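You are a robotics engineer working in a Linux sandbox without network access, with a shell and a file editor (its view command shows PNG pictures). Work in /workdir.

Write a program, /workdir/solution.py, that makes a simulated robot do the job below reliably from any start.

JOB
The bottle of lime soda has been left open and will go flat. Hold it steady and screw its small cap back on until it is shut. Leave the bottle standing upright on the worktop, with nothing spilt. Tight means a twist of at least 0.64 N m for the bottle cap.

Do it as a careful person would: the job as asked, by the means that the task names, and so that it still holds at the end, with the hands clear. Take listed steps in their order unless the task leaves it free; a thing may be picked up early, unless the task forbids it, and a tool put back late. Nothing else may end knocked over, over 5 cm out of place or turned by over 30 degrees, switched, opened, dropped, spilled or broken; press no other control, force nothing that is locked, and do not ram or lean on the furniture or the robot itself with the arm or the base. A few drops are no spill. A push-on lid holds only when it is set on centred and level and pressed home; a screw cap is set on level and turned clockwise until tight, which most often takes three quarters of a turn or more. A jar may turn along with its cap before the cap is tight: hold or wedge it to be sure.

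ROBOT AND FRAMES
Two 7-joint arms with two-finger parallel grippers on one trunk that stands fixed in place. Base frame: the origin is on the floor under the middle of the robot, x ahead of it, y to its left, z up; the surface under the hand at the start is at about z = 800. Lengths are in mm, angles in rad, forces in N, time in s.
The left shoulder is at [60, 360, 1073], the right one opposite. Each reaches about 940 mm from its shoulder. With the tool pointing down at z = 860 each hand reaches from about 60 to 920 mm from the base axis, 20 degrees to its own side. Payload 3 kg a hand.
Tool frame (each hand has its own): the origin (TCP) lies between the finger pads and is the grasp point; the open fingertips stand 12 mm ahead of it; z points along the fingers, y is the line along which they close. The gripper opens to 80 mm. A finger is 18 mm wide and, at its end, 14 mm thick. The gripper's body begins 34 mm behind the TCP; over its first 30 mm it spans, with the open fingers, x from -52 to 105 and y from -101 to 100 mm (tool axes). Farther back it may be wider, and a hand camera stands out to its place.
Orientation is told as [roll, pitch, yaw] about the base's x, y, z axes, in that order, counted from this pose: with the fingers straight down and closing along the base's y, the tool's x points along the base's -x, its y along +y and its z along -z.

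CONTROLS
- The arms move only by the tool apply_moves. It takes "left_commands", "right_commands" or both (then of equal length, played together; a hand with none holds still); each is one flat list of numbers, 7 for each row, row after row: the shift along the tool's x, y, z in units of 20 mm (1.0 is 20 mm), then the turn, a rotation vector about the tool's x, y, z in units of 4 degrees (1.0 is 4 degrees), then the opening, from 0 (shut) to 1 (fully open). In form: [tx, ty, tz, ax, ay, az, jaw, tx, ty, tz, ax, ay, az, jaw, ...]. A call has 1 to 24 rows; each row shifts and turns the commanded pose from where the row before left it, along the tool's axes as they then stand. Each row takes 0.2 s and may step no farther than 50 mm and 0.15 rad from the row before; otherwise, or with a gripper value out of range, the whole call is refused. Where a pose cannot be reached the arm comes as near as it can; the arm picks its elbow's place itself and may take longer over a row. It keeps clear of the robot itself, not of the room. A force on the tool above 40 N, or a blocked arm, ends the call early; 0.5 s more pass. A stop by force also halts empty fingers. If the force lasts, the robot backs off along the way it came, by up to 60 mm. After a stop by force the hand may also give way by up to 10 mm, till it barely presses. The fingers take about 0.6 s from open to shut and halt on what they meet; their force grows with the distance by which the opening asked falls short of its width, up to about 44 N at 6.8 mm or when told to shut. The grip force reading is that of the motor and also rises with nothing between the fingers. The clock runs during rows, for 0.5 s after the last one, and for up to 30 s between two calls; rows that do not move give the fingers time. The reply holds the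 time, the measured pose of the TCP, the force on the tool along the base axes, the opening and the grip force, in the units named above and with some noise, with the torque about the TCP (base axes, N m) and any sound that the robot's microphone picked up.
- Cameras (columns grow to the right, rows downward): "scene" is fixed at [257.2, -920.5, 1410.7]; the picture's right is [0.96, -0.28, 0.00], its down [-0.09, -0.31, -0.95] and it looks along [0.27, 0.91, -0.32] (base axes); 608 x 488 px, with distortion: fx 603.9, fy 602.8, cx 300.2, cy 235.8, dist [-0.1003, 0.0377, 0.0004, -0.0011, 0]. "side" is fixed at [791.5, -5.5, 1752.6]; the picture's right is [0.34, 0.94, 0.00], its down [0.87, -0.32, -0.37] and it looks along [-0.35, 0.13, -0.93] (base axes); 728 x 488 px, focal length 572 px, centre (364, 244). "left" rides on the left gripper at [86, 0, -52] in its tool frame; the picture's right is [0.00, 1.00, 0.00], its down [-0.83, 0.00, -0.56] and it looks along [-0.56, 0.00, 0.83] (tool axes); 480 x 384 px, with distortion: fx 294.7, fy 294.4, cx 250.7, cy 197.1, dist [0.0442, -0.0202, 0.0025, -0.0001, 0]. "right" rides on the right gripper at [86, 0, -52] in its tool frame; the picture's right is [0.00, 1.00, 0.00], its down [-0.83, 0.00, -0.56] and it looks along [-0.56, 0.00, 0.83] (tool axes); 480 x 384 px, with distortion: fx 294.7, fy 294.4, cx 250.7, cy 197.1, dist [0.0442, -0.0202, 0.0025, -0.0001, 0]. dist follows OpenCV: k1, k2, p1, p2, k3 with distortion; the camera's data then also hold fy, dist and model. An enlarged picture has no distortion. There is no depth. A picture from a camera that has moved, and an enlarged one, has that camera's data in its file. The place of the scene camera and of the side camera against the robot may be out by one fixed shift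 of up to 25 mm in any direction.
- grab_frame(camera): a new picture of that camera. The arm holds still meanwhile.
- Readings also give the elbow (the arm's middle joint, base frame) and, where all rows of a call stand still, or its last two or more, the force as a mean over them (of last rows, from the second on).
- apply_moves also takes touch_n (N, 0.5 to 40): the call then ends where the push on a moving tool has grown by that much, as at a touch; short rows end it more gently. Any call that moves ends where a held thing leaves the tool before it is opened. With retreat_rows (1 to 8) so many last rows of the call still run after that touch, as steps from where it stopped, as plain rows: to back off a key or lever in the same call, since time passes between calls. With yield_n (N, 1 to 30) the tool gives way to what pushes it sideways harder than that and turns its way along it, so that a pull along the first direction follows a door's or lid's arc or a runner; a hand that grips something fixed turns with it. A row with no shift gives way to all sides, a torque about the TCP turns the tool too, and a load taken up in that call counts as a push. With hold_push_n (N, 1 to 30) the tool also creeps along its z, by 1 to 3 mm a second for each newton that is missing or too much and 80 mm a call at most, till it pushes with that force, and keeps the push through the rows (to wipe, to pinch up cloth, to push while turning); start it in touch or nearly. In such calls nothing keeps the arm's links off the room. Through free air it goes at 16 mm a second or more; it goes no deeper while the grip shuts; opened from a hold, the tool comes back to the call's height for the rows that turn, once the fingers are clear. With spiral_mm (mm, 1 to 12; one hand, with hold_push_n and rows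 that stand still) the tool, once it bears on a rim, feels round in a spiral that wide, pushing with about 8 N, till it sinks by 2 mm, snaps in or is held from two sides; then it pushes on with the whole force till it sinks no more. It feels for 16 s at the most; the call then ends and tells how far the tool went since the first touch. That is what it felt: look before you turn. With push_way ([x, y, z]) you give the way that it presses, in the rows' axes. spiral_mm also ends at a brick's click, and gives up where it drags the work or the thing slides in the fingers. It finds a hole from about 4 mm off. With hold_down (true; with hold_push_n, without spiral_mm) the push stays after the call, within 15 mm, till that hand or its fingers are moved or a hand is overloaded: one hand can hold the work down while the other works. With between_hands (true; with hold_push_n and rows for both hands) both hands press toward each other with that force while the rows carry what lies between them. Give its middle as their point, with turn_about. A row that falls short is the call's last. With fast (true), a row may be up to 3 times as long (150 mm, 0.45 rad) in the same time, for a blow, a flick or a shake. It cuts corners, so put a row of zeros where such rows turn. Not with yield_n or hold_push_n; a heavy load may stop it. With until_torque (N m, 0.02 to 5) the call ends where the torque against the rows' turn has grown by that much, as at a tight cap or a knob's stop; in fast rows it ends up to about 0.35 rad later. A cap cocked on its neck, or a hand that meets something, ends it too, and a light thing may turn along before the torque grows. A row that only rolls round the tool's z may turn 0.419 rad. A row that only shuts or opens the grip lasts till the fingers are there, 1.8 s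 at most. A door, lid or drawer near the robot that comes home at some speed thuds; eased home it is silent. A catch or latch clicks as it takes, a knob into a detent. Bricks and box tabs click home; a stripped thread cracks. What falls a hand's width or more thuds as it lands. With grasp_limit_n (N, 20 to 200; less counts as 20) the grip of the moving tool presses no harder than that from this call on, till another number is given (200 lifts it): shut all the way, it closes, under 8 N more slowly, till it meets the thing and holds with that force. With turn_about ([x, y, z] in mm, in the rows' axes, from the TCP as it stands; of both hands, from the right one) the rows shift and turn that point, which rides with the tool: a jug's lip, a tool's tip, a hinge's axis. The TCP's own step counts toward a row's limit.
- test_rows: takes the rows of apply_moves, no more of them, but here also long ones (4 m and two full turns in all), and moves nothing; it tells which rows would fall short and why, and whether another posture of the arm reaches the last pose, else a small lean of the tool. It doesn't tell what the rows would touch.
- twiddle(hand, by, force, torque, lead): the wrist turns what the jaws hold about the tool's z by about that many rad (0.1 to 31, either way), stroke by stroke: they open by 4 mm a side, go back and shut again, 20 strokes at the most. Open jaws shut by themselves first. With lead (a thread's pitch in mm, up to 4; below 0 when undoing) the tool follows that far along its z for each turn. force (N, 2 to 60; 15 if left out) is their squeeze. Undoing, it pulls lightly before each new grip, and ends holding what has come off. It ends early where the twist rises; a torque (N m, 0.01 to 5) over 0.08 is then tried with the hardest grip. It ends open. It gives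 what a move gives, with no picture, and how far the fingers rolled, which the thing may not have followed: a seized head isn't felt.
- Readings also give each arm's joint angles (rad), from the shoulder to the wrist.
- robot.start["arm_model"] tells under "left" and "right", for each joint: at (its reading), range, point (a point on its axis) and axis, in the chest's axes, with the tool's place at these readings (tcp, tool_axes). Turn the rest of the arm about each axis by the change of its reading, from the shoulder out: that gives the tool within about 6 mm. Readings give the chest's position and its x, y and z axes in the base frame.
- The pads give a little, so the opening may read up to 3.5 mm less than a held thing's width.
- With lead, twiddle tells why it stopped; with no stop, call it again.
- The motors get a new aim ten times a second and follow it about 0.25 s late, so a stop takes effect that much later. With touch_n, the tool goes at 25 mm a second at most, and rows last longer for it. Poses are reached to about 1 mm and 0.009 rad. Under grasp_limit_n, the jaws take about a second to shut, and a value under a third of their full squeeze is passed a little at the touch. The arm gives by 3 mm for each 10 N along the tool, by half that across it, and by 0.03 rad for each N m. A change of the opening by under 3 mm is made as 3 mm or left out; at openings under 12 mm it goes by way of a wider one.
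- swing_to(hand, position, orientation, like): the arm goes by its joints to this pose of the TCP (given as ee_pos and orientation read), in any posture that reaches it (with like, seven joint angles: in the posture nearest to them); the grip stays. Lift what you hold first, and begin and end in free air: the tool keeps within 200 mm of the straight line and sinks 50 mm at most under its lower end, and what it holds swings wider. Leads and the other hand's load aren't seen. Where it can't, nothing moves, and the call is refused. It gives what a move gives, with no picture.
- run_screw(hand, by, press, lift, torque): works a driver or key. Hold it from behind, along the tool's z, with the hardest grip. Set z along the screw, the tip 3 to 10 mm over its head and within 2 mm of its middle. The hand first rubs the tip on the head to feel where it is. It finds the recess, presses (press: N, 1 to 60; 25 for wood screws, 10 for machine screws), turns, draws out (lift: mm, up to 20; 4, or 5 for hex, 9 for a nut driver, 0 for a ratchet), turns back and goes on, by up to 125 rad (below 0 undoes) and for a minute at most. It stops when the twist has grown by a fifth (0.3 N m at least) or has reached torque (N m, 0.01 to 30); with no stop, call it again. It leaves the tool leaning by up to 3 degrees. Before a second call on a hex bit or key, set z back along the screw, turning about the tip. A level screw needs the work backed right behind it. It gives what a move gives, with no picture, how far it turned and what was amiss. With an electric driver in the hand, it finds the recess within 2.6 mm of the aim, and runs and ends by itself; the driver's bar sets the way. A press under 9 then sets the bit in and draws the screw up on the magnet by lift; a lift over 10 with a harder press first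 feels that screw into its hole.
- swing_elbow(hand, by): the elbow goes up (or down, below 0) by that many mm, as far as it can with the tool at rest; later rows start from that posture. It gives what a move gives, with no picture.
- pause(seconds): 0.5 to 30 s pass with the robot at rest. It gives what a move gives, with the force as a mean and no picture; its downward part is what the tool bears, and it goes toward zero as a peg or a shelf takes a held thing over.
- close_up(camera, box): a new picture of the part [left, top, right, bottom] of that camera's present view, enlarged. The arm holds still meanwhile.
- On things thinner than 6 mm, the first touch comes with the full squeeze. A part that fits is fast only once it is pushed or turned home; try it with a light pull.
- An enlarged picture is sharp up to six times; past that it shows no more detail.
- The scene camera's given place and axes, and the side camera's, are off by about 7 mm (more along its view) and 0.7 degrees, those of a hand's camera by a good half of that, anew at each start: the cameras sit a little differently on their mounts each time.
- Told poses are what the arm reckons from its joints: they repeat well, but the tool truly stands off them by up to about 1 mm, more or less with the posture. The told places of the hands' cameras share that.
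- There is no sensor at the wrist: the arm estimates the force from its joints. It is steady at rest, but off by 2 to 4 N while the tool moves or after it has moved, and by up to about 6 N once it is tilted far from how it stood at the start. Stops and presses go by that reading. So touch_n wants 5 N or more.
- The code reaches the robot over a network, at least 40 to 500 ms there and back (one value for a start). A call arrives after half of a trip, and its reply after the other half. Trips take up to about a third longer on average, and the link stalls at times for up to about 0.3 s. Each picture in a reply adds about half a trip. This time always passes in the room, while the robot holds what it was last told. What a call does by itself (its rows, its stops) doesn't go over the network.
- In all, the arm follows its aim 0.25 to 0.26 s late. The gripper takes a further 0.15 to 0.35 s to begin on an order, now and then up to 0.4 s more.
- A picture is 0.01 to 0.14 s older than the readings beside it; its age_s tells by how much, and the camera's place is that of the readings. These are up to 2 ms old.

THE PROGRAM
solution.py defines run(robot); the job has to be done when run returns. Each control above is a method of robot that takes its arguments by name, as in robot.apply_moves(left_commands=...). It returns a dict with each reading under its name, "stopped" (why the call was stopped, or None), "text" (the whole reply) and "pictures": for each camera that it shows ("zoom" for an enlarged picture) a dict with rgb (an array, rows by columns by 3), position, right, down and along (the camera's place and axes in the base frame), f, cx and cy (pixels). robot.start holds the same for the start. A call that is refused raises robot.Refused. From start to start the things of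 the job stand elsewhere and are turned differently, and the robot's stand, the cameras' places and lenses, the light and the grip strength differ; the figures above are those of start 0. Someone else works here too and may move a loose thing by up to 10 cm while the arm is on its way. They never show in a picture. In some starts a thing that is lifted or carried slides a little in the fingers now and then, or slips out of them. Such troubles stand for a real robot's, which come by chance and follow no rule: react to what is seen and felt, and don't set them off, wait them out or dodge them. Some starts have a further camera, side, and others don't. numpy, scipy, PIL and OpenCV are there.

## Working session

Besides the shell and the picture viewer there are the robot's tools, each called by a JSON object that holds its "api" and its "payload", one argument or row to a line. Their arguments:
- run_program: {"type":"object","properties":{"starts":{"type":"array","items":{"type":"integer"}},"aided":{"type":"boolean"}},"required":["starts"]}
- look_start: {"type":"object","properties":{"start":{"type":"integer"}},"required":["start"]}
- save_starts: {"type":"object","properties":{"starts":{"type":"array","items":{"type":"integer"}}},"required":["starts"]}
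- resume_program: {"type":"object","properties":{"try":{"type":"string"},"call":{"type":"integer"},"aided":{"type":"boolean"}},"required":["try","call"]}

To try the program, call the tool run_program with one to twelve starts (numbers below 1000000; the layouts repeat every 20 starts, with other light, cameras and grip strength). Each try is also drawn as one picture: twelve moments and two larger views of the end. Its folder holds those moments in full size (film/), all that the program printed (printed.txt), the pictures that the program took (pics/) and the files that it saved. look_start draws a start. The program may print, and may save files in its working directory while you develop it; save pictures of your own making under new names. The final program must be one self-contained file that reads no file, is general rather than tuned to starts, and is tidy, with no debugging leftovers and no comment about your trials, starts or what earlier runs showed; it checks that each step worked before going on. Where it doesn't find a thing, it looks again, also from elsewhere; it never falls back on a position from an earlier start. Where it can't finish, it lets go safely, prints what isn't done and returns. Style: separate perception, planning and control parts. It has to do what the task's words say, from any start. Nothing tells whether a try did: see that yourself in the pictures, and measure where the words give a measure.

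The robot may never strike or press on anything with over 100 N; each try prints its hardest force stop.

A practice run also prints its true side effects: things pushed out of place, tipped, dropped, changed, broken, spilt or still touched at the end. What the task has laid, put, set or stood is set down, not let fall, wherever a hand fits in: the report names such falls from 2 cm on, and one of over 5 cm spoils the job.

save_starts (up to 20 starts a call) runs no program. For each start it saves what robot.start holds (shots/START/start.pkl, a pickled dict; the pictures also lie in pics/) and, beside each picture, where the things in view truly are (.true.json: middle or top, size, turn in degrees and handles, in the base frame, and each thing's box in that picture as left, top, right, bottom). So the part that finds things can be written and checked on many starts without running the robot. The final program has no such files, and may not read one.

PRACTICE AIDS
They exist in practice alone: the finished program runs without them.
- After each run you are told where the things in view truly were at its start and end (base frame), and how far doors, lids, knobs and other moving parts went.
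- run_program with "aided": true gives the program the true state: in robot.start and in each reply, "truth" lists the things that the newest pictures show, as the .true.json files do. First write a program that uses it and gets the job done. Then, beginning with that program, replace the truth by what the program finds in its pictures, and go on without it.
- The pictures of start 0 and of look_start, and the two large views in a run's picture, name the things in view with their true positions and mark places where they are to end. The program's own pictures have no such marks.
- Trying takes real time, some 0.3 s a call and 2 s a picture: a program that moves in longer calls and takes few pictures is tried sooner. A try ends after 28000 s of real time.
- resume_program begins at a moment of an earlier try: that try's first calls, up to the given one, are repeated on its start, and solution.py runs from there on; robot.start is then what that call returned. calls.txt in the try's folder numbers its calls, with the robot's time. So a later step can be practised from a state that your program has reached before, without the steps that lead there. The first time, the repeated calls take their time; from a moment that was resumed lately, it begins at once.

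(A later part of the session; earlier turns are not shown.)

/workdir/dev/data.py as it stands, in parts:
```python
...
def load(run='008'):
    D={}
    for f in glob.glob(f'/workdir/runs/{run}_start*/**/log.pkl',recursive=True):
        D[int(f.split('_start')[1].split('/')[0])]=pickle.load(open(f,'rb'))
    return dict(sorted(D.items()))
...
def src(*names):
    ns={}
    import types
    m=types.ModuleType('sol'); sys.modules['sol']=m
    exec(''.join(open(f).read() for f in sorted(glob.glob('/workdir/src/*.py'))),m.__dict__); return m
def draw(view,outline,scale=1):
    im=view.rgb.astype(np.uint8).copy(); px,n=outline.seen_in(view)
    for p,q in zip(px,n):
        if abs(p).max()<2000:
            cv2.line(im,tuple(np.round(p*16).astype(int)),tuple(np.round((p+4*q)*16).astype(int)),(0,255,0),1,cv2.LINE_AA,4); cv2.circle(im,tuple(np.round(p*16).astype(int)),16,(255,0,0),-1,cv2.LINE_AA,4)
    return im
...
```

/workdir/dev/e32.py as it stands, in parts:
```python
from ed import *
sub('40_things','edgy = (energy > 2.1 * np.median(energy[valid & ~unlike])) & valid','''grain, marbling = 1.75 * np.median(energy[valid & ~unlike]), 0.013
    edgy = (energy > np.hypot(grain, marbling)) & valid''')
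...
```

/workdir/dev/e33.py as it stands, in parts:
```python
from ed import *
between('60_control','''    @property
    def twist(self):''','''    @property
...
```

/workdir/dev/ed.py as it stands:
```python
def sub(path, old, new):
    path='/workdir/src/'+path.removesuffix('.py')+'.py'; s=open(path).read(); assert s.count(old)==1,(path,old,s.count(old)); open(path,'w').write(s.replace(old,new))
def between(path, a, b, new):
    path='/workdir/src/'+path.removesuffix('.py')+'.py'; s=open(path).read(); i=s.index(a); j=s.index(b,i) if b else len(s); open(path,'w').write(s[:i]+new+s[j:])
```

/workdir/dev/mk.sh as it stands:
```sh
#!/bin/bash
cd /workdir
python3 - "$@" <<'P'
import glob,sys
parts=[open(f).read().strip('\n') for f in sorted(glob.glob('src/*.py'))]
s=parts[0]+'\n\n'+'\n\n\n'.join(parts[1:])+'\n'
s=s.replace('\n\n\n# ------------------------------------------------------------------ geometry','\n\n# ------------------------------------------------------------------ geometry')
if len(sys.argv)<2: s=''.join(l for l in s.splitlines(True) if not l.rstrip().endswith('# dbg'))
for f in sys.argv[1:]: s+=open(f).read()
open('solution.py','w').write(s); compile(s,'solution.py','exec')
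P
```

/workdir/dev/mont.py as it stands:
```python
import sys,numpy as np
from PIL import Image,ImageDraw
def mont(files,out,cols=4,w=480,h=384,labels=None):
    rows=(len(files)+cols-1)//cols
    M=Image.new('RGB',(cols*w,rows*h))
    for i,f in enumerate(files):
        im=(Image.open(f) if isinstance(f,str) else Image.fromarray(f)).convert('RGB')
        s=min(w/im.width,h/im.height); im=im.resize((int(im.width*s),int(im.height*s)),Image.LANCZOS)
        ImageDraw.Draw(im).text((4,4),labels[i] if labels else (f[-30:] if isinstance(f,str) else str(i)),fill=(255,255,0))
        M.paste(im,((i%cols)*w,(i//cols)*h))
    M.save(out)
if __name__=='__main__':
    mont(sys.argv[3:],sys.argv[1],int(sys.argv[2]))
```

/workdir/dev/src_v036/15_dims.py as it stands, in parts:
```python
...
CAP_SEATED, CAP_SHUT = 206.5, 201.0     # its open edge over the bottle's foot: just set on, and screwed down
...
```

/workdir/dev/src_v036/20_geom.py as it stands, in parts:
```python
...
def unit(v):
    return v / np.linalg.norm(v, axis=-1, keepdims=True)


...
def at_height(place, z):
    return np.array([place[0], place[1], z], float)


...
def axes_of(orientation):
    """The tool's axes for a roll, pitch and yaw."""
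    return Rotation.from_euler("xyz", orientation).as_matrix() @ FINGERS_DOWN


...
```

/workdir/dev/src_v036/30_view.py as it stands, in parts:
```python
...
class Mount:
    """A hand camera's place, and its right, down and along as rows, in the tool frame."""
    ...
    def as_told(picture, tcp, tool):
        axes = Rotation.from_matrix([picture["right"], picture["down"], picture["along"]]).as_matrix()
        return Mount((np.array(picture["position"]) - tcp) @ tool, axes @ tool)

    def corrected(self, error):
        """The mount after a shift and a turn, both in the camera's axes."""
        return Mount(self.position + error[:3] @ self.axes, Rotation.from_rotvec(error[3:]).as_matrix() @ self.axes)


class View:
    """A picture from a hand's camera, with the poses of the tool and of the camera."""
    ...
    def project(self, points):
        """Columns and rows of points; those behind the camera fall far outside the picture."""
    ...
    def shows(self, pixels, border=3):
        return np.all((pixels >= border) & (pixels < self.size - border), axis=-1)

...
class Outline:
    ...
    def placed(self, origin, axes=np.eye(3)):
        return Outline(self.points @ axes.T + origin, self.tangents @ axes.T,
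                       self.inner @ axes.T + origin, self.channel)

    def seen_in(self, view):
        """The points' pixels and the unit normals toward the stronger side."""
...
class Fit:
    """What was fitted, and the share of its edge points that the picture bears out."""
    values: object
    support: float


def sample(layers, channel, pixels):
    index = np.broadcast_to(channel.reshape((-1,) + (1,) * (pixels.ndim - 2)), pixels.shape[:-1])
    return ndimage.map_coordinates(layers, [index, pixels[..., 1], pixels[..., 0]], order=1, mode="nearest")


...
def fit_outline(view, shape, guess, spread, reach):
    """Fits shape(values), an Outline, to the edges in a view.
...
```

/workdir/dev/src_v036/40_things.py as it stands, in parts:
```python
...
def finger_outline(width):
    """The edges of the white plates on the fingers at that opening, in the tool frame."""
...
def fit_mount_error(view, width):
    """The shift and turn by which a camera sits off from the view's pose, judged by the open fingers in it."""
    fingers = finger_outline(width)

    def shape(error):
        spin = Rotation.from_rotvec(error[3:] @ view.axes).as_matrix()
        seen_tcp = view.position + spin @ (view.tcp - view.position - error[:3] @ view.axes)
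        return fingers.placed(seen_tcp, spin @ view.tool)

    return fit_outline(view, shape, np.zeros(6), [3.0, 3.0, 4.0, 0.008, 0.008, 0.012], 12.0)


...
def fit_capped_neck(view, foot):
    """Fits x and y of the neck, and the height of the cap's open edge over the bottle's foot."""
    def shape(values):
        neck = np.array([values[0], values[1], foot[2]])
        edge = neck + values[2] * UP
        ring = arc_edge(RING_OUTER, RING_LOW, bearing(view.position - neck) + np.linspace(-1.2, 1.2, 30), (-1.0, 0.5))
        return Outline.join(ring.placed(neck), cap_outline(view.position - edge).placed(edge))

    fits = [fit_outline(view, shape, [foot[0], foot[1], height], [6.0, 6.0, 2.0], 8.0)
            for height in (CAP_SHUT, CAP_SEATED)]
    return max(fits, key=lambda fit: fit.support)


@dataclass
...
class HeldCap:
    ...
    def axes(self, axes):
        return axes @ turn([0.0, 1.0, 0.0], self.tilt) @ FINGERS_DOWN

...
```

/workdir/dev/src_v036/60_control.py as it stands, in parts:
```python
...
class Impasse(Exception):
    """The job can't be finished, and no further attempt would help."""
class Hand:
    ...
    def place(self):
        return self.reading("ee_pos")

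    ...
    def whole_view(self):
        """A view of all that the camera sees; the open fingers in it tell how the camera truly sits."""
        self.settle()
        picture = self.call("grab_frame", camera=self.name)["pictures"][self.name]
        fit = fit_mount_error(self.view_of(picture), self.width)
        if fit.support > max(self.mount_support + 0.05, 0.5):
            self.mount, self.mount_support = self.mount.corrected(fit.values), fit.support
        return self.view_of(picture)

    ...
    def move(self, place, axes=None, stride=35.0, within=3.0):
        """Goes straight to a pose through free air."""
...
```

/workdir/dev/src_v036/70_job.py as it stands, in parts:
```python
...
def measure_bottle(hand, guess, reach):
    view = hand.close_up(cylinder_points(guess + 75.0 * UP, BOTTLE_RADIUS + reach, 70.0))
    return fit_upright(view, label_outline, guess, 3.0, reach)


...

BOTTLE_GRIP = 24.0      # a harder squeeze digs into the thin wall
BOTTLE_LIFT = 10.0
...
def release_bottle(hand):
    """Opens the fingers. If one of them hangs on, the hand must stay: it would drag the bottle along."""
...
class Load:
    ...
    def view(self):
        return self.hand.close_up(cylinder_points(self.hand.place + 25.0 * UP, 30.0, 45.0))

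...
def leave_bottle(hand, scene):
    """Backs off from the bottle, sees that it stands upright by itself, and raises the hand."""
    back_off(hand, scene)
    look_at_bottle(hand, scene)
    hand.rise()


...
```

```bash
cd /workdir; sed -n 200,600p src/70_job*
```

```text
    raise Setback("the bottle keeps sliding in the fingers")


def back_off(hand, scene):
    """Lets go of the standing bottle and draws the hand straight back, seeing that the bottle doesn't come along."""
    release_bottle(hand)
    start, forward = hand.place, unit(at_height(hand.axes[:, 2], 0.0))
    gap = (scene.bottle - start) @ forward
    if gap < 20.0:
        hand.move(start - 30.0 * forward, stride=10.0)
        fit = measure_bottle(hand, scene.bottle - 15.0 * forward, 25.0)
        print("back %.2f" % fit.support, fit.values - scene.bottle)  # dbg
        if fit.support > 0.4 and (fit.values - hand.place) @ forward < 15.0:
            hand.move(start, stride=10.0)
            raise Impasse("a finger doesn't come free of the bottle")
    hand.move(start - np.clip(90.0 - gap, 0.0, 110.0) * forward, stride=20.0)


def leave_bottle(hand, scene):
    """Backs off from the bottle, sees that it stands upright by itself, and raises the hand."""
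    back_off(hand, scene)
    look_at_bottle(hand, scene)
    hand.rise()


# ------------------------------------------------------------------ the job: the cap

CAP_LIFT = 12.0
LOOSE_GRIP = 0.6        # the opening at which the fingers roll freely round the cap
FREE_TWIST = 0.25       # a cap that turns with less is still running down its thread
TWIST_NOISE = 0.05      # what a single reading may be too high by
AIMED_TWIST, SURE_TWIST = TIGHT + 0.15, TIGHT + 0.1     # with a margin for the arms' bias


def holds_cap(hand):
    return hand.opening == 0.0 and CAP_HEIGHT - 4.0 < hand.width < 2 * CAP_RADIUS + 2.0


def check_cap_held(hand):
    if not holds_cap(hand):
        raise Setback("the cap is not between the fingers")


def shut_on_cap(hand):
    hand.grip(0.0)
    check_cap_held(hand)


def approach_cap(hand, grasp, scene):
    """Comes down over the cap, looking as it goes."""
    hand.swing(grasp.entry)
    hand.move(*top_pose(scene.cap, grasp.heading, grasp.lean, 250.0), within=10.0)
    for back in (120.0, 40.0):
        hand.move(*top_pose(scene.cap, grasp.heading, grasp.lean, back))
        fit = fit_loose_cap(hand.close_up(scene.cap.points(12.0)), scene.cap, 15.0)
        if fit.support < 0.6 or apart(fit.values.place, scene.cap.place) > MOVED:
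            raise Setback("the cap doesn't lie where it did")
        scene.cap = fit.values


def grip_cap(hand, heading, lean, scene):
    """Lowers the open fingers round the cap, to just over the worktop, and grips it."""
    hand.move(*top_pose(scene.cap, heading, lean, 8.0), stride=10.0, within=1.0)
    if hand.feel(*top_pose(scene.cap, heading, lean)):
        hand.move(hand.place + 1.5 * UP, within=1.0)
    shut_on_cap(hand)


def pick_cap(hand, grasp, scene):
    approach_cap(hand, grasp, scene)
    grip_cap(hand, grasp.heading, grasp.lean, scene)


def tip_cap(hand, tipping, scene):
    """Takes the cap with the hand leaning one way and sets it down again with the hand leaning the other way."""
    heading = tipping.grasp.heading
    approach_cap(hand, tipping.grasp, scene)
    cap, above = tell_ends(hand, scene.cap), hand.place
    if cap.is_upright:
        return
    first, last = tipping.leans if cap.is_flat or cap.crown @ way(heading) > 0 else tipping.leans[::-1]
    print("tip", cap, first, last)  # dbg
    try:
        hand.move(above, from_above(heading, first), stride=25.0)
        grip_cap(hand, heading, first, scene)
        hand.move(hand.place + CAP_LIFT * UP, stride=6.0)
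        hand.move(hand.place, from_above(heading, last), stride=25.0)
        hand.lower_onto(cap.place[2] + CAP_BELOW + 4.0)
        hand.grip(1.0)
    finally:
        hand.move(above)
        hand.move(above, from_above(heading), stride=25.0)


def put_cap_down(hand, place, axes, scene):
    """Sets the held cap down on a bare place, keeping it low if the way there is clear."""
    if low_way_is_clear(hand.place, hand.axes, place, axes, scene):
        hand.move(hand.place + CAP_LIFT * UP, stride=6.0)
    else:
        hand.draw_back()
    hand.move(at_height(place, hand.place[2]), axes, stride=25.0, within=10.0)
    hand.move(place + (CAP_BELOW + CAP_LIFT) * UP)
    hand.lower_onto(place[2] + CAP_BELOW)
    hand.grip(1.0)


def fetch_cap(hand, fetch, scene):
    pick_cap(hand, fetch.grasp, scene)
    put_cap_down(hand, fetch.place, from_above(fetch.heading, fetch.grasp.lean), scene)


def hover_over_neck(hand, scene):
    """Goes over the neck with the camera looking away from the shoulder; a wound-up wrist unwinds first."""
    hand.draw_back()
    if min(hand.roll_room(1), hand.roll_room(-1)) < 1.2:
        hand.roll((hand.roll_room(1) - hand.roll_room(-1)) / 2, 0.2)
    hand.move(scene.bottle + NECK_HOVER * UP, from_above(bearing(scene.bottle - hand.arm.shoulder)), stride=25.0)


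def look_at_neck(hand, scene):
    """Measures the held cap and the neck under it in one picture, so that the camera's errors cancel."""
    check_cap_held(hand)
    view = hand.close_up(np.concatenate([cylinder_points(scene.bottle + RING_LOW * UP, RING_OUTER + 4.0, 4.0),
                                         cylinder_points(hand.place, CAP_RADIUS + 4.0, 5.0)]))
    cap, ring = fit_held_cap(view), fit_neck(view, scene.bottle)
    if min(cap.support, ring.support) < 0.45:
        raise Setback("the cap or the neck doesn't show where it should")
    scene.bottle = ring.values
    return HeldCap(*cap.values)


def seat_cap(hand, scene):
    """Sets the held cap level on the neck and starts its thread; gives the middle of its open edge."""
    heading = bearing(scene.bottle - hand.arm.shoulder)
    hover_over_neck(hand, scene)
    held = look_at_neck(hand, scene)
    hand.move(*held.pose_at(scene.bottle + (BOTTLE_HEIGHT + 9.0) * UP, heading), stride=10.0)
    for _ in range(3):
        held = look_at_neck(hand, scene)
        hand.move(*held.pose_at(scene.bottle + (BOTTLE_HEIGHT + 3.0) * UP, heading), stride=10.0, within=0.6)
        hand.feel(*held.pose_at(scene.bottle + (CAP_SEATED - 4.0) * UP, heading), stride=2.0)
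        edge = held.edge(hand.place, hand.axes)
        print("seat", edge - scene.bottle, np.array(list(vars(held).values())))  # dbg
        if edge[2] < scene.bottle[2] + (BOTTLE_HEIGHT + CAP_SEATED) / 2:
            scene.cap = None
            hand.roll(1.2, 0.1, edge, hold_push_n=5.0)
            return at_height(scene.bottle, edge[2])
        scene.bottle[2] = edge[2] - BOTTLE_HEIGHT
        hand.move(hand.place + 7.0 * UP, stride=4.0)
    raise Setback("the cap doesn't slip over the neck")


def wind_up(hand, edge, sense):
    """Puts the loose fingers round the cap on the neck, ready for a clockwise (1) or a backward (-1) stroke."""
    hand.grip(LOOSE_GRIP)
    hand.move(edge + (CAP_BELOW + 3.0) * UP, from_above(hand.heading), stride=15.0, within=1.5)
    hand.roll(sense * (0.15 - hand.roll_room(-sense)), 0.4)
    hand.move(edge + CAP_BELOW * UP, from_above(hand.heading), within=0.8)


def unscrew_cap(hand, edge, scene):
    """Turns a cap that sits loose or askew on the neck backward until a light pull lifts it off."""
    for _ in range(4):
        wind_up(hand, edge, -1)
        shut_on_cap(hand)
        hand.roll(0.3 - hand.roll_room(-1), 0.1, lead=THREAD_LEAD)
        edge = at_height(edge, hand.place[2] - CAP_BELOW)
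        if not hand.feel(hand.place + 18.0 * UP, force=8.0):
            scene.cap = LooseCap(scene.bottle, UP)
            return
    raise Setback("the cap doesn't come off the neck")


class Gauge:
    """The twist on the cap, as the mean of what the turning and the holding arm feel: their errors are their own."""

    def __init__(self, turner, holder):
        self.turner, self.holder = turner, holder
        self.idle, self.widest = 0.0, holder.width + 1.0

    @property
    def twist(self):
        return (self.turner.reading("ft_torque") - self.holder.reading("ft_torque"))[2] / 2 - self.idle

    @property
    def bottle_turns(self):
        """A bottle that turns along prises the holding fingers apart."""
        return self.holder.width > self.widest

    def tare(self):
        """Takes what is read while the loose fingers roll clockwise for zero."""
        twists = []
        for _ in range(5):
            self.turner.roll(0.03, 0.03)
            twists.append(self.twist)
        self.idle += np.mean(twists[1:])


def tighten(hand, gauge):
    """Turns on in small steps until the twist is high or the cap proves free; gives the most that it bore.

    The fingers may slide on the cap for a while before they bite again, so a falling twist doesn't end it.
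    """
    most = 0.0
    for step in range(60):
        if most > AIMED_TWIST or (step > 3 and most < FREE_TWIST) or hand.roll_room(1) < 0.1 or gauge.bottle_turns:
            break
        before = gauge.twist
        hand.roll(0.04 if before < 0.4 else 0.02, 0.04)
        print("%d" % (100 * gauge.twist), end=" ")  # dbg
        most = max(most, (before + gauge.twist) / 2, gauge.twist - TWIST_NOISE)
    print("|")  # dbg
    return most


def turn_stroke(hand, gauge):
    """Turns the gripped cap as far as the wrist goes or until it is tight; gives the most twist that it bore."""
    twist = tighten(hand, gauge)
    while twist < FREE_TWIST and hand.roll_room(1) > 1.0 and not gauge.bottle_turns:
        if hand.roll(hand.roll_room(1) - 0.8, 0.1, lead=THREAD_LEAD, until_torque=0.35):
            twist = tighten(hand, gauge)
    return twist


def screw_cap(hand, holder, edge):
    """Turns the cap clockwise, stroke by stroke, until it is tight; gives the most twist that it bore."""
    gauge, twists = Gauge(hand, holder), [0.0]
    for _ in range(8):
        wind_up(hand, edge, 1)
        gauge.tare()
        shut_on_cap(hand)
        twists.append(turn_stroke(hand, gauge))
        if twists[-1] > AIMED_TWIST or sum(twist > 0.5 for twist in twists) == 3 or gauge.bottle_turns:
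            break
        edge = at_height(edge, hand.place[2] - CAP_BELOW)
    return max(twists)


def lift_off(hand, scene):
    """Opens the fingers and lifts them off the cap on the neck, without dragging it along."""
    hand.grip(LOOSE_GRIP)
    for _ in range(3):
        if not hand.feel(at_height(hand.place, scene.bottle[2] + NECK_HOVER - 20.0), stride=5.0, force=8.0):
            hand.draw_back()
            return
    raise Setback("the fingers don't come free of the cap")


def look_at_capped_neck(hand, scene):
    """Goes over the neck, and gives the middle of the open edge of the cap on it."""
    hover_over_neck(hand, scene)
    fit = fit_capped_neck(view_neck(hand, scene.bottle), scene.bottle)
    print("capped", fit.values, round(fit.support, 2))  # dbg
    if fit.support < 0.5:
        raise Setback("the cap doesn't show on the neck")
    return fit.values + scene.bottle[2] * UP


def is_screwed_down(edge, scene):
    return edge[2] < scene.bottle[2] + (CAP_SHUT + CAP_SEATED) / 2


def set_cap_on(hand, grasp, scene):
    """Gets the cap properly onto the neck, wherever it is now; gives the middle of its open edge."""
    if scene.cap is not None:
        pick_cap(hand, grasp, scene)
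    else:
        hand.swing(grasp.entry)
        edge = look_at_capped_neck(hand, scene)
        if is_screwed_down(edge, scene):
            return edge
        unscrew_cap(hand, edge, scene)
    return seat_cap(hand, scene)


# ------------------------------------------------------------------ the job: its course

ROUNDS = 20


class Job:
    """The hands, what was last seen, and whether the cap has been found tight."""

    def __init__(self, robot):
        readings = dict(robot.start)
        self.hands = [Hand(robot, readings, name) for name in HANDS]
        self.arms = [hand.arm for hand in self.hands]
        self.scene = None
        self.tight = False

    def clear_for(self, grasp):
        """The hand that is to make the grasp, after the other one has gone out of its way."""
        hand, other = sorted(self.hands, key=lambda hand: hand.arm is not grasp.arm)
        other.wait_at(*PARKING)
        return hand, other

    def move_bottle(self, carry):
        carry_bottle(self.clear_for(carry.grasp)[0], carry, self.scene)

    def prepare_cap(self):
        """Takes a cap that lies wrong way up or too far off one step nearer to being ready."""
        scene = self.scene
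        tipping = plan_tipping(self.arms, scene)
        fetch = None if tipping else plan_fetch(self.arms, scene)
        carry = None if tipping or fetch else plan_clearing(self.arms, scene)
        print("prepare", scene.cap, tipping and (tipping.grasp.arm.side, round(tipping.grasp.heading, 2), tipping.leans), fetch and (fetch.grasp.arm.side, fetch.grasp.lean, fetch.place), carry and carry.stations[-1][0])  # dbg
        if tipping:
            tip_cap(self.clear_for(tipping.grasp)[0], tipping, scene)
        elif fetch:
            fetch_cap(self.clear_for(fetch.grasp)[0], fetch, scene)
        elif carry:
            self.move_bottle(carry)
        else:
            raise Impasse("no hand can get at the cap")

    def make_room(self):
        """Brings the bottle to where both hands can work if it isn't there; gives the plan for the capping."""
        plan = plan_in_place(self.arms, self.scene)
        carry = plan_better_place(self.arms, plan, self.scene)
        print("plan", self.scene.bottle[:2], self.scene.cap and self.scene.cap.place[:2], plan and (round(plan.cost), int(plan.hold.arm.side)), carry and (round(carry.cost), int(carry.grasp.arm.side), carry.stations[-1][0][:2]))  # dbg
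        if carry:
            self.move_bottle(carry)
            plan = plan_in_place(self.arms, self.scene)
        if plan is None:
            raise Setback("the hands can't both get at the bottle and the cap")
        return plan

    def cap_bottle(self):
        """Holds the bottle, screws the cap on, checks that it is down and tight, and lets go."""
        plan, scene = self.make_room(), self.scene
        holder, turner = self.clear_for(plan.hold)
        hold_bottle(holder, plan.hold, scene)
        twist = screw_cap(turner, holder, set_cap_on(turner, plan.pick, scene))
        lift_off(turner, scene)
        print("twist %.2f" % twist, holder.width)  # dbg
        if not is_screwed_down(look_at_capped_neck(turner, scene), scene):
            raise Setback("the cap has not gone down its thread")
        if twist < SURE_TWIST:
            raise Setback("the cap is not surely tight")
        self.tight = True
        print(f"The cap is down its thread and bore a twist of {twist:.2f} N m.")
        turner.grip(1.0)
        turner.wait_at(*PARKING)
        leave_bottle(holder, scene)

    def stand_back(self):
        """Sets down what the hands hold and draws them clear, the upper one first."""
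        scene = self.scene
        for hand in sorted(self.hands, key=lambda hand: hand.is_level):
            if scene is None or hand.is_high:
                continue
            if hand.is_level:
                back_off(hand, scene)
                hand.rise()
                continue
            if scene.cap is not None and holds_cap(hand):
                put_cap_down(hand, cap_places(hand.arm, hand.place, scene)[0], hand.axes, scene)
            elif scene.cap is None and hand.place[2] < scene.bottle[2] + NECK_HOVER - 20.0:
                lift_off(hand, scene)
            hand.grip(1.0)
            hand.wait_at(*PARKING)

    def advance(self):
        """Looks at how things stand and does what comes next; tells whether the job is done."""
        self.stand_back()
        self.scene = survey(self.hands)
        self.tight = self.tight and self.scene.cap is None
        if not cap_is_ready(self.arms, self.scene):
            self.prepare_cap()
        elif not self.tight:
            self.cap_bottle()
        return self.tight

    def give_up(self):
        """Lets go safely and tells what isn't done."""
        try:
            self.stand_back()
        except (Setback, Impasse) as trouble:
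            print(f"Not done: the hands are not clear, for {trouble}.")
        if self.tight:
            print("Not done: the cap is tight, but the bottle was not seen standing by itself.")
        else:
            print("Not done: the cap is not screwed on tight.")


def run(robot):
    job = Job(robot)
    for _ in range(ROUNDS):
        try:
            if job.advance():
                print("Done: the cap is tight and the bottle stands upright.")
                return
        except Setback as setback:
            print(f"Setback: {setback}.")
        except Impasse as impasse:
            print(f"Impasse: {impasse}.")
            break
    job.give_up()
```

```bash
cd /workdir; cat dev/data.py | head -60; cat dev/ed.py; ls shots | tr '\n' ' '
```

```text
import pickle,glob,sys,numpy as np
sys.path.insert(0,'/workdir/dev')
from mont import mont
def load(run='008'):
    D={}
    for f in glob.glob(f'/workdir/runs/{run}_start*/**/log.pkl',recursive=True):
        D[int(f.split('_start')[1].split('/')[0])]=pickle.load(open(f,'rb'))
    return dict(sorted(D.items()))
import cv2
def src(*names):
    ns={}
    import types
    m=types.ModuleType('sol'); sys.modules['sol']=m
    exec(''.join(open(f).read() for f in sorted(glob.glob('/workdir/src/*.py'))),m.__dict__); return m
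def draw(view,outline,scale=1):
    im=view.rgb.astype(np.uint8).copy(); px,n=outline.seen_in(view)
    for p,q in zip(px,n):
        if abs(p).max()<2000:
            cv2.line(im,tuple(np.round(p*16).astype(int)),tuple(np.round((p+4*q)*16).astype(int)),(0,255,0),1,cv2.LINE_AA,4); cv2.circle(im,tuple(np.round(p*16).astype(int)),16,(255,0,0),-1,cv2.LINE_AA,4)
    return im
np.set_printoptions(precision=2,suppress=True,linewidth=200)
def sub(path, old, new):
    path='/workdir/src/'+path.removesuffix('.py')+'.py'; s=open(path).read(); assert s.count(old)==1,(path,old,s.count(old)); open(path,'w').write(s.replace(old,new))
def between(path, a, b, new):
    path='/workdir/src/'+path.removesuffix('.py')+'.py'; s=open(path).read(); i=s.index(a); j=s.index(b,i) if b else len(s); open(path,'w').write(s[:i]+new+s[j:])
0 1 10 10910 11 12 13 14 15 16 17 18 19 2 200000 200001 200002 200003 200004 200005 200006 200007 200008 200009 200010 200011 200012 200013 200014 200015 200016 200017 200018 200019 200020 200021 200022 200023 200024 200025 200026 200027 200028 200029 200030 200031 200032 200033 200034 200035 200036 200037 200038 200039 200040 200041 200042 200043 200044 200045 200046 200047 200048 200049 200050 200051 200052 200053 200054 200055 200056 200057 3 4 5 6 6518 7 8 9 
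```

```bash
cd /workdir; cat > dev/m1.py <<'E'
import sys,pickle,glob,time
sys.path.insert(0,'/workdir/dev')
from data import *
m=src()
from multiprocessing import Pool
def one(d):
    st=pickle.load(open(f'shots/{d}/start.pkl','rb'))
    out=[]
    for name in ('left','right'):
        pic=st['pictures'][name]; tcp=np.array(st[name+'_ee_pos']); ax=m.axes_of(st[name+'_orientation'])
        mount=m.Mount.as_told(pic,tcp,ax); view=m.View(pic,mount,tcp,ax); w=st[name+'_grip_width']
        fingers=m.finger_outline(w)
        def shape(error):
            spin = m.Rotation.from_rotvec(error[3:] @ view.axes).as_matrix()
            seen_tcp = view.position + spin @ (view.tcp - view.position - error[:3] @ view.axes)
            return fingers.placed(seen_tcp, spin @ view.tool)
        fits=[m.fit_outline(view,shape,[0,0,a,0,0,0],[3.0,3.0,4.0,0.008,0.008,0.012],12.0) for a in (0,-10,10)]
        out.append((d,name,[(f.support,f.values) for f in fits]))
    return out
if __name__=='__main__':
    import os
    ds=sorted(os.listdir('shots'),key=int)
    with Pool(4) as p: R=[r for rs in p.map(one,ds) for r in rs]
    pickle.dump(R,open('dev/m1.pkl','wb'))
    for d,name,f in R:
        s=[x[0] for x in f]; b=int(np.argmax(s))
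        if s[0]<0.9 or s[b]>s[0]+0.02 or abs(f[b][1][2])>7: print(d,name,np.round(s,2),[round(x[1][2],1) for x in f],f[b][1][:3],f[b][1][3:]*1000)
    V=np.array([max(f,key=lambda x:x[0])[1] for _,_,f in R]); print(V.mean(0),V.std(0)*[1,1,1,1e3,1e3,1e3])
    print(np.percentile([max(x[0] for x in f) for _,_,f in R],[0,5,25,50]))
E
nproc; time python3 dev/m1.py
```

```text
2
2 left [0.89 0.47 0.89] [np.float64(1.9), np.float64(-7.1), np.float64(2.0)] [3.09 5.27 1.94] [ 0.55  0.19 -5.07]
3 left [0.89 0.45 0.89] [np.float64(6.5), np.float64(-5.2), np.float64(6.5)] [-0.23  0.89  6.48] [-1.62 -0.05 -4.25]
4 right [0.81 0.46 0.81] [np.float64(9.1), np.float64(-3.0), np.float64(9.1)] [-3.81  0.67  9.09] [0.41 1.5  6.81]
7 left [0.78 0.39 0.79] [np.float64(3.4), np.float64(-17.9), np.float64(3.5)] [-2.37 -3.98  3.5 ] [-1.73  0.25  3.84]
8 left [0.86 0.86 0.66] [np.float64(-3.0), np.float64(-3.0), np.float64(1.6)] [ 1.49  1.55 -2.97] [ 1.56  1.72 -0.07]
10 left [0.86 0.45 0.86] [np.float64(1.6), np.float64(-12.2), np.float64(1.6)] [-2.62 -1.96  1.6 ] [-2.45  3.52  1.09]
11 left [0.69 0.33 0.69] [np.float64(5.1), np.float64(-19.0), np.float64(5.1)] [ 3.48 -3.66  5.08] [-3.   -2.92 -2.47]
12 right [0.75 0.38 0.75] [np.float64(9.5), np.float64(-3.1), np.float64(9.5)] [ 1.04 -0.54  9.47] [-0.94 -0.03  0.33]
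16 left [0.8 0.4 0.8] [np.float64(6.4), np.float64(-9.4), np.float64(6.4)] [ 0.55 -2.5   6.38] [-1.33  0.32 -3.04]
16 right [0.88 0.5  0.88] [np.float64(1.9), np.float64(-11.1), np.float64(1.9)] [2.52 0.54 1.86] [-3.22 -1.4   1.73]
6518 right [0.86 0.41 0.86] [np.float64(9.6), np.float64(-5.2), np.float64(9.6)] [-1.46  1.99  9.58] [ 1.49  3.55 -1.46]
10910 right [0.37 0.35 0.7 ] [np.float64(-0.9), np.float64(-1.4), np.float64(11.0)] [ 2.61  0.06 11.03] [-1.29 -3.51  0.68]
200003 left [1.   1.   0.59] [np.float64(-12.7), np.float64(-12.7), np.float64(0.2)] [  1.67  -2.21 -12.69] [-0.7   1.57  3.19]
200003 right [1.   1.   0.42] [np.float64(-7.7), np.float64(-7.8), np.float64(2.4)] [-2.78  0.28 -7.75] [-4.17 -0.91  0.28]
200004 right [0.88 0.53 0.88] [np.float64(6.0), np.float64(-1.7), np.float64(6.0)] [0.71 2.55 5.98] [2.44 0.61 3.96]
200006 left [1.   1.   0.46] [np.float64(-8.3), np.float64(-8.3), np.float64(1.6)] [-1.17  0.1  -8.28] [-0.48  0.02 -0.15]
200009 left [0.86 0.39 0.86] [np.float64(4.6), np.float64(-14.1), np.float64(4.7)] [ 0.42 -1.56  4.63] [-2.13  2.17  0.59]
200010 left [0.86 0.43 0.86] [np.float64(3.1), np.float64(-16.9), np.float64(3.2)] [-3.85 -1.47  3.15] [-1.23  1.73 -7.18]
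200010 right [1.   1.   0.41] [np.float64(-8.6), np.float64(-8.6), np.float64(-2.5)] [ 1.07  3.68 -8.62] [ 0.5  -3.7  -6.01]
200011 left [1.   1.   0.51] [np.float64(-7.3), np.float64(-7.3), np.float64(0.7)] [ 0.13  1.66 -7.27] [-3.89  3.01 -3.92]
200011 right [0.86 0.43 0.86] [np.float64(7.9), np.float64(-3.5), np.float64(8.0)] [1.08 8.15 7.92] [ 0.18 -3.18 -0.66]
200013 left [0.96 0.96 0.52] [np.float64(-9.2), np.float64(-9.3), np.float64(-0.4)] [ 2.01 -0.13 -9.21] [-1.03  1.61 -0.46]
200014 left [0.84 0.84 0.49] [np.float64(-0.9), np.float64(-1.0), np.float64(2.1)] [-3.74 -2.28 -0.94] [ 0.44  4.31 -5.6 ]
200017 right [0.76 0.28 0.76] [np.float64(7.5), np.float64(-11.5), np.float64(7.6)] [-1.44 -1.82  7.54] [-2.86  1.   -3.66]
200018 left [0.86 0.42 0.86] [np.float64(5.1), np.float64(-10.7), np.float64(5.2)] [-1.12 -3.1   5.14] [-2.55  3.47 -3.22]
200018 right [0.85 0.38 0.85] [np.float64(8.1), np.float64(-8.8), np.float64(8.2)] [1.8  0.53 8.13] [-0.13 -5.16 -2.46]
200019 left [0.78 0.51 0.78] [np.float64(7.3), np.float64(-19.0), np.float64(7.4)] [-4.4  -2.67  7.33] [-0.67  3.16  0.45]
200020 left [0.78 0.43 0.78] [np.float64(2.3), np.float64(-0.1), np.float64(2.3)] [-2.15 -0.29  2.27] [-2.29  3.6   6.67]
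200027 left [0.89 0.36 0.89] [np.float64(2.6), np.float64(-18.7), np.float64(2.7)] [ 0.95 -2.    2.64] [-4.51  2.43  2.87]
200027 right [1.   1.   0.39] [np.float64(-13.2), np.float64(-13.2), np.float64(6.9)] [ -1.75   2.92 -13.18] [-0.27  0.42 -0.08]
200030 right [1.   1.   0.36] [np.float64(-12.2), np.float64(-12.2), np.float64(2.5)] [  1.73   0.47 -12.2 ] [ 0.45 -1.32  8.9 ]
200034 left [0.87 0.42 0.87] [np.float64(7.5), np.float64(-4.2), np.float64(7.5)] [1.31 3.07 7.5 ] [-0.21 -0.31  0.84]
200036 left [0.83 0.45 0.83] [np.float64(8.2), np.float64(-10.9), np.float64(8.2)] [-0.15 -1.82  8.17] [-1.6   4.95  4.01]
200038 right [1.   1.   0.54] [np.float64(-8.6), np.float64(-8.7), np.float64(2.0)] [-0.25 -1.37 -8.63] [-0.52  1.2  10.32]
200039 left [1.   1.   0.47] [np.float64(-9.6), np.float64(-9.7), np.float64(-0.6)] [ 3.2  -3.9  -9.61] [ 2.96  3.2  10.09]
200041 right [0.79 0.42 0.8 ] [np.float64(6.1), np.float64(-16.0), np.float64(6.1)] [-2.86 -1.43  6.15] [1.6  0.98 4.09]
200042 right [0.89 0.47 0.89] [np.float64(3.1), np.float64(-8.8), np.float64(3.2)] [ 0.83 -0.54  3.14] [1.49 0.49 4.5 ]
200043 right [1.   1.   0.48] [np.float64(-7.3), np.float64(-7.3), np.float64(1.8)] [-0.49  4.37 -7.27] [-3.15 -1.31  0.53]
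200044 left [0.79 0.28 0.79] [np.float64(5.3), np.float64(-9.5), np.float64(5.3)] [ 0.81 -4.56  5.28] [-1.02  2.31 -3.08]
200045 left [0.35 0.28 0.75] [np.float64(-9.2), np.float64(-9.6), np.float64(12.5)] [ 2.   -0.09 12.5 ] [-2.22  0.65 -1.72]
200046 right [0.87 0.57 0.87] [np.float64(6.9), np.float64(-0.5), np.float64(6.9)] [-0.18  1.4   6.9 ] [-0.34 -2.55 -1.46]
200048 left [0.94 0.94 0.45] [np.float64(-10.0), np.float64(-10.0), np.float64(2.2)] [-5.78  0.71 -9.96] [-2.61  5.31  0.33]
200048 right [0.38 0.38 0.81] [np.float64(-0.5), np.float64(-4.4), np.float64(10.9)] [-0.46  1.53 10.88] [-0.17 -2.3   4.54]
200049 right [0.89 0.44 0.89] [np.float64(5.8), np.float64(-10.0), np.float64(5.8)] [0.44 4.68 5.77] [-0.66 -3.03 -1.91]
200051 right [0.69 0.29 0.7 ] [np.float64(7.5), np.float64(-13.8), np.float64(7.5)] [ 1.05 -2.83  7.53] [-1.79 -0.85 -3.58]
200052 left [0.74 0.36 0.74] [np.float64(7.0), np.float64(-20.5), np.float64(7.1)] [ 3.76 -4.29  7.01] [-3.56 -0.79 -7.59]
200052 right [1.   1.   0.51] [np.float64(-8.4), np.float64(-8.5), np.float64(-3.1)] [-1.8   1.84 -8.45] [-0.83 -1.5   3.8 ]
200055 left [0.86 0.48 0.85] [np.float64(2.5), np.float64(-4.5), np.float64(2.6)] [-0.85 -2.9   2.55] [-1.41  2.25  0.8 ]
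200056 right [1.   1.   0.52] [np.float64(-7.9), np.float64(-7.9), np.float64(5.6)] [ 0.7  -1.01 -7.85] [-1.06 -2.26 -0.14]
200057 left [1.   1.   0.47] [np.float64(-9.1), np.float64(-9.1), np.float64(4.9)] [ 3.71 -0.36 -9.08] [-3.84  1.35 -3.93]
[-0.09  0.29 -0.05 -0.    0.   -0.  ] [2.43 2.42 5.02 2.33 3.18 4.4 ]
[0.69 0.78 0.91 0.95]
real	0m45.225s
user	1m23.718s
sys	0m4.968s
```

```bash
cd /workdir; cat > dev/m2.py <<'E'
import sys,pickle,glob,time
sys.path.insert(0,'/workdir/dev')
from data import *
from PIL import Image
m=src()
R={(d,n):f for d,n,f in pickle.load(open('dev/m1.pkl','rb'))}
ims=[]
for d,name in (('10910','right'),('200045','left'),('11','left'),('200051','right'),('200048','right'),('200027','right')):
    st=pickle.load(open(f'shots/{d}/start.pkl','rb'))
    pic=st['pictures'][name]; tcp=np.array(st[name+'_ee_pos']); ax=m.axes_of(st[name+'_orientation'])
    mount=m.Mount.as_told(pic,tcp,ax).corrected(max(R[d,name],key=lambda x:x[0])[1]); view=m.View(pic,mount,tcp,ax); w=st[name+'_grip_width']
    o=m.finger_outline(w).placed(tcp,ax)
    print(d,name,view.shows(o.seen_in(view)[0]).mean())
    ims.append(draw(view,o))
Image.fromarray(np.vstack([np.hstack(ims[:3]),np.hstack(ims[3:])])).save('dev/v.png')
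E
python3 dev/m2.py
```

```text
10910 right 0.72
200045 left 0.73
11 left 0.8
200051 right 0.68
200048 right 0.8
200027 right 1.0
```

View /workdir/dev/v.png

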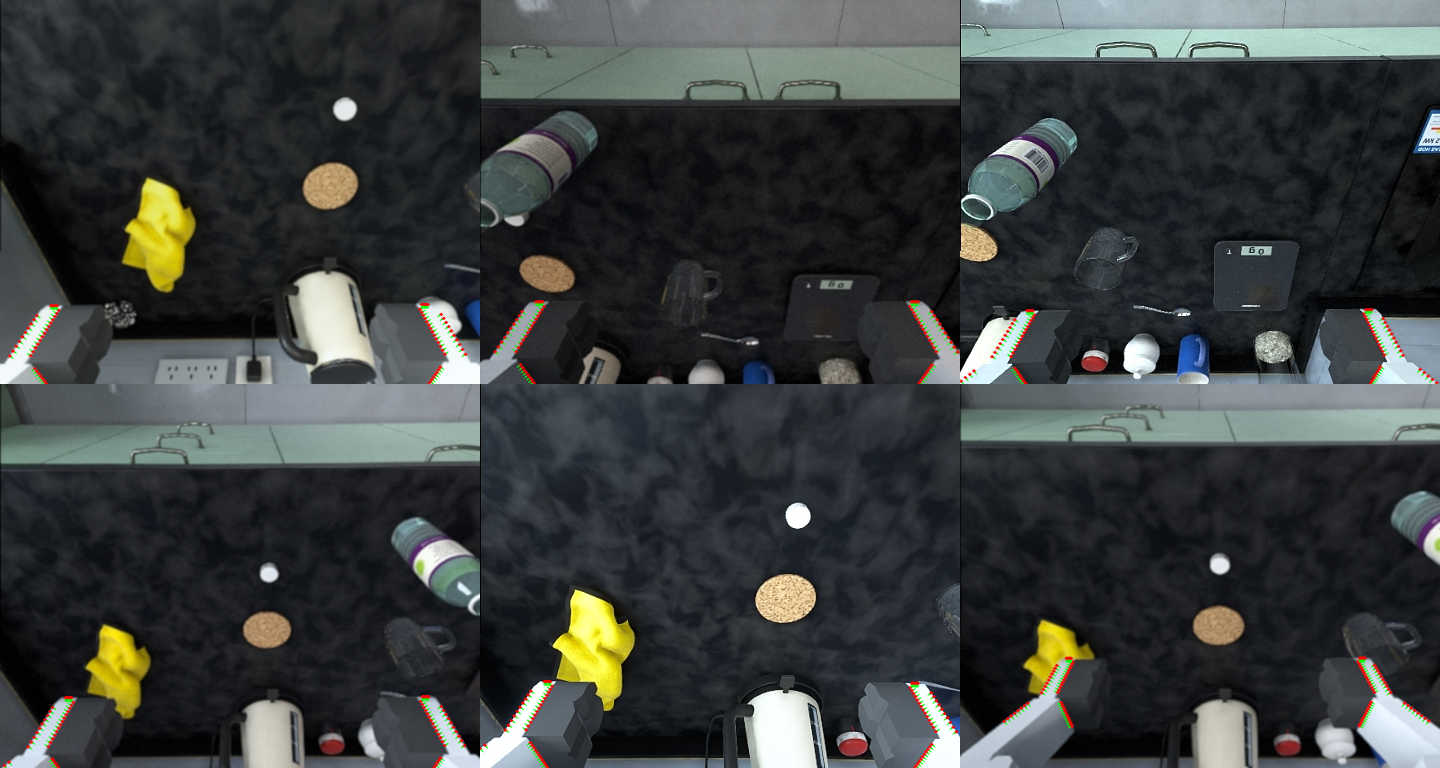

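```bash
cd /workdir; cat > dev/m3.py <<'E'
import sys,pickle,glob,time,os
sys.path.insert(0,'/workdir/dev')
from data import *
m=src()
rng=np.random.default_rng(0); out=[]
for d in os.listdir('shots'):
    st=pickle.load(open(f'shots/{d}/start.pkl','rb'))
    for name in ('left','right'):
        pic=dict(st['pictures'][name]); tcp=np.array(st[name+'_ee_pos']); ax=m.axes_of(st[name+'_orientation'])
        mt=m.Mount.as_told(pic,tcp,ax); view=m.View(pic,mt,tcp,ax); o=m.finger_outline(80.).placed(tcp,ax)
        for k in range(100):
            e=rng.normal(size=6)*[2.4,2.4,5,.004,.004,.005]; mo=mt.corrected(e)
            view.position,view.axes=tcp+ax@mo.position,mo.axes@ax.T
            out.append((view.shows(view.project(o.points)).mean(),*e[:3],pic['f']))
out=np.array(out); print(np.percentile(out[:,0],[0,.05,.1,.5,1,5])); print(out[np.argsort(out[:,0])[:20]])
E
python3 dev/m3.py
```

```text
[0.3  0.48 0.52 0.6  0.64 0.77]
[[  0.3    4.12  -2.83  23.66 294.7 ]
 [  0.39  -1.87  -0.36  18.29 294.7 ]
 [  0.43  -3.55   0.07  18.18 294.7 ]
 [  0.45  -3.59  -1.17  16.32 294.7 ]
 [  0.46  -3.43  -1.72  14.29 294.7 ]
 [  0.48   3.87  -0.72  18.87 294.7 ]
 [  0.48  -1.27  -0.44  19.1  294.7 ]
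 [  0.48  -3.39   0.1   14.21 294.7 ]
 [  0.48  -6.47  -3.6   11.43 294.7 ]
 [  0.5   -0.61  -3.89  12.77 294.7 ]
 [  0.5   -1.21  -1.99  14.78 294.7 ]
 [  0.5   -3.23  -1.58  15.52 294.7 ]
 [  0.52   1.4   -6.54  11.37 294.7 ]
 [  0.52  -2.46  -3.04  14.25 294.7 ]
 [  0.52  -3.34  -1.35  14.2  294.7 ]
 [  0.52   1.52  -6.41  13.41 294.7 ]
 [  0.52  -2.8   -5.57  13.45 294.7 ]
 [  0.52   3.64   0.84  18.44 294.7 ]
 [  0.52   1.77  -2.45  17.41 294.7 ]
 [  0.53  -3.93  -4.25  11.58 294.7 ]]
```

```bash
cd /workdir/dev; cat > /tmp/p.py <<'E'
import sys; sys.path.insert(0,'/workdir/dev')
from ed import *
sub('30_view','''    values: object
    support: float

''','''    values: object
    support: float


def best_fit(fits):
    return max(fits, key=lambda fit: fit.support)

''')
sub('40_things','''    return fit_outline(view, shape, np.zeros(6), [3.0, 3.0, 4.0, 0.008, 0.008, 0.012], 12.0)
''','''    spread = [3.0, 3.0, 4.0, 0.008, 0.008, 0.012]
    return best_fit(fit_outline(view, shape, ahead * np.eye(6)[2], spread, 12.0) for ahead in (0.0, -10.0, 10.0))
''')
sub('40_things','''    fits = [fit_outline(view, shape, [foot[0], foot[1], height], [6.0, 6.0, 2.0], 8.0)
            for height in (CAP_SHUT, CAP_SEATED)]
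    return max(fits, key=lambda fit: fit.support)
''','''    return best_fit(fit_outline(view, shape, [foot[0], foot[1], height], [6.0, 6.0, 2.0], 8.0)
                    for height in (CAP_SHUT, CAP_SEATED))
''')
sub('40_things','''            break
    return max(fits, key=lambda fit: fit.support)
''','''            break
    return best_fit(fits)
''')
sub('60_control','max(self.mount_support + 0.05, 0.5)','max(self.mount_support + 0.05, 0.4)')
sub('70_job','BOTTLE_GRIP = 24.0 ','BOTTLE_GRIP = 20.0 ')
between('70_job','def back_off(hand, scene):','def leave_bottle(','''def drags_bottle(hand, forward, scene):
    """Draws the open hand back a little and looks; if the bottle has come along, it is pushed back to its place."""
    start = hand.place
    hand.move(start - 30.0 * forward, stride=10.0)
    fit = measure_bottle(hand, scene.bottle - 15.0 * forward, 25.0)
    print("back %.2f" % fit.support, fit.values - scene.bottle)  # dbg
    dragged = fit.support > 0.4 and (fit.values - hand.place) @ forward < 15.0
    if dragged:
        hand.move(start, stride=10.0)
    return dragged


def back_off(hand, scene):
    """Lets go of the standing bottle and draws the hand straight back, seeing that the bottle doesn't come along."""
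    release_bottle(hand)
    start, forward = hand.place, unit(at_height(hand.axes[:, 2], 0.0))
    gap = (scene.bottle - start) @ forward
    if gap < 20.0 and all(drags_bottle(hand, forward, scene) for _ in range(3)):
        raise Impasse("a finger doesn't come free of the bottle")
    hand.move(start - np.clip(90.0 - gap, 0.0, 110.0) * forward, stride=20.0)


''')
E
python3 /tmp/p.py; cd ..; dev/mk.sh dev/tail.py; cat dev/tail.py
```

```text
# ---- development logging
import pickle, warnings, traceback, sys
np.set_printoptions(precision=2, suppress=True, linewidth=200)
LOG = []
class Spy:
    def __init__(s, robot):
        s._r = robot; s.start = robot.start; s.Refused = robot.Refused
        if not all(n in (s.start.get('pictures') or {}) for n in HANDS):
            readings = dict(robot.start); pics = {}
            for n in HANDS:
                r = robot.grab_frame(camera=n); pics.update(r['pictures']); readings.update(r)
            readings['pictures'] = pics
            s.start = readings
    def __getattr__(s, name):
        def call(**kw):
            f = sys._getframe(1); who = []
            while f is not None and len(who) < 9:
                who.append(f.f_code.co_name); f = f.f_back
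            r = getattr(s._r, name)(**kw)
            LOG.append(dict(kind='call', name=name, kw=kw, reply=r, who=who))
            return r
        return call
_fit_outline = fit_outline
def fit_outline(view, shape, guess, spread, reach):
    fit = _fit_outline(view, shape, guess, spread, reach)
    f = sys._getframe(1); who = []
    while f is not None and len(who) < 6:
        who.append(f.f_code.co_name); f = f.f_back
    LOG.append(dict(kind='fit', who=who, guess=np.array(guess, float), values=fit.values, support=fit.support, outline=vars(shape(fit.values)), position=view.position, axes=view.axes, tcp=view.tcp, tool=view.tool))
    return fit
_run = run
def run(robot):
    warnings.simplefilter('ignore')
    try:
        _run(Spy(robot))
    except Exception:
        traceback.print_exc(file=sys.stdout)
    pickle.dump(dict(start=robot.start, log=LOG), open('log.pkl', 'wb'))
```

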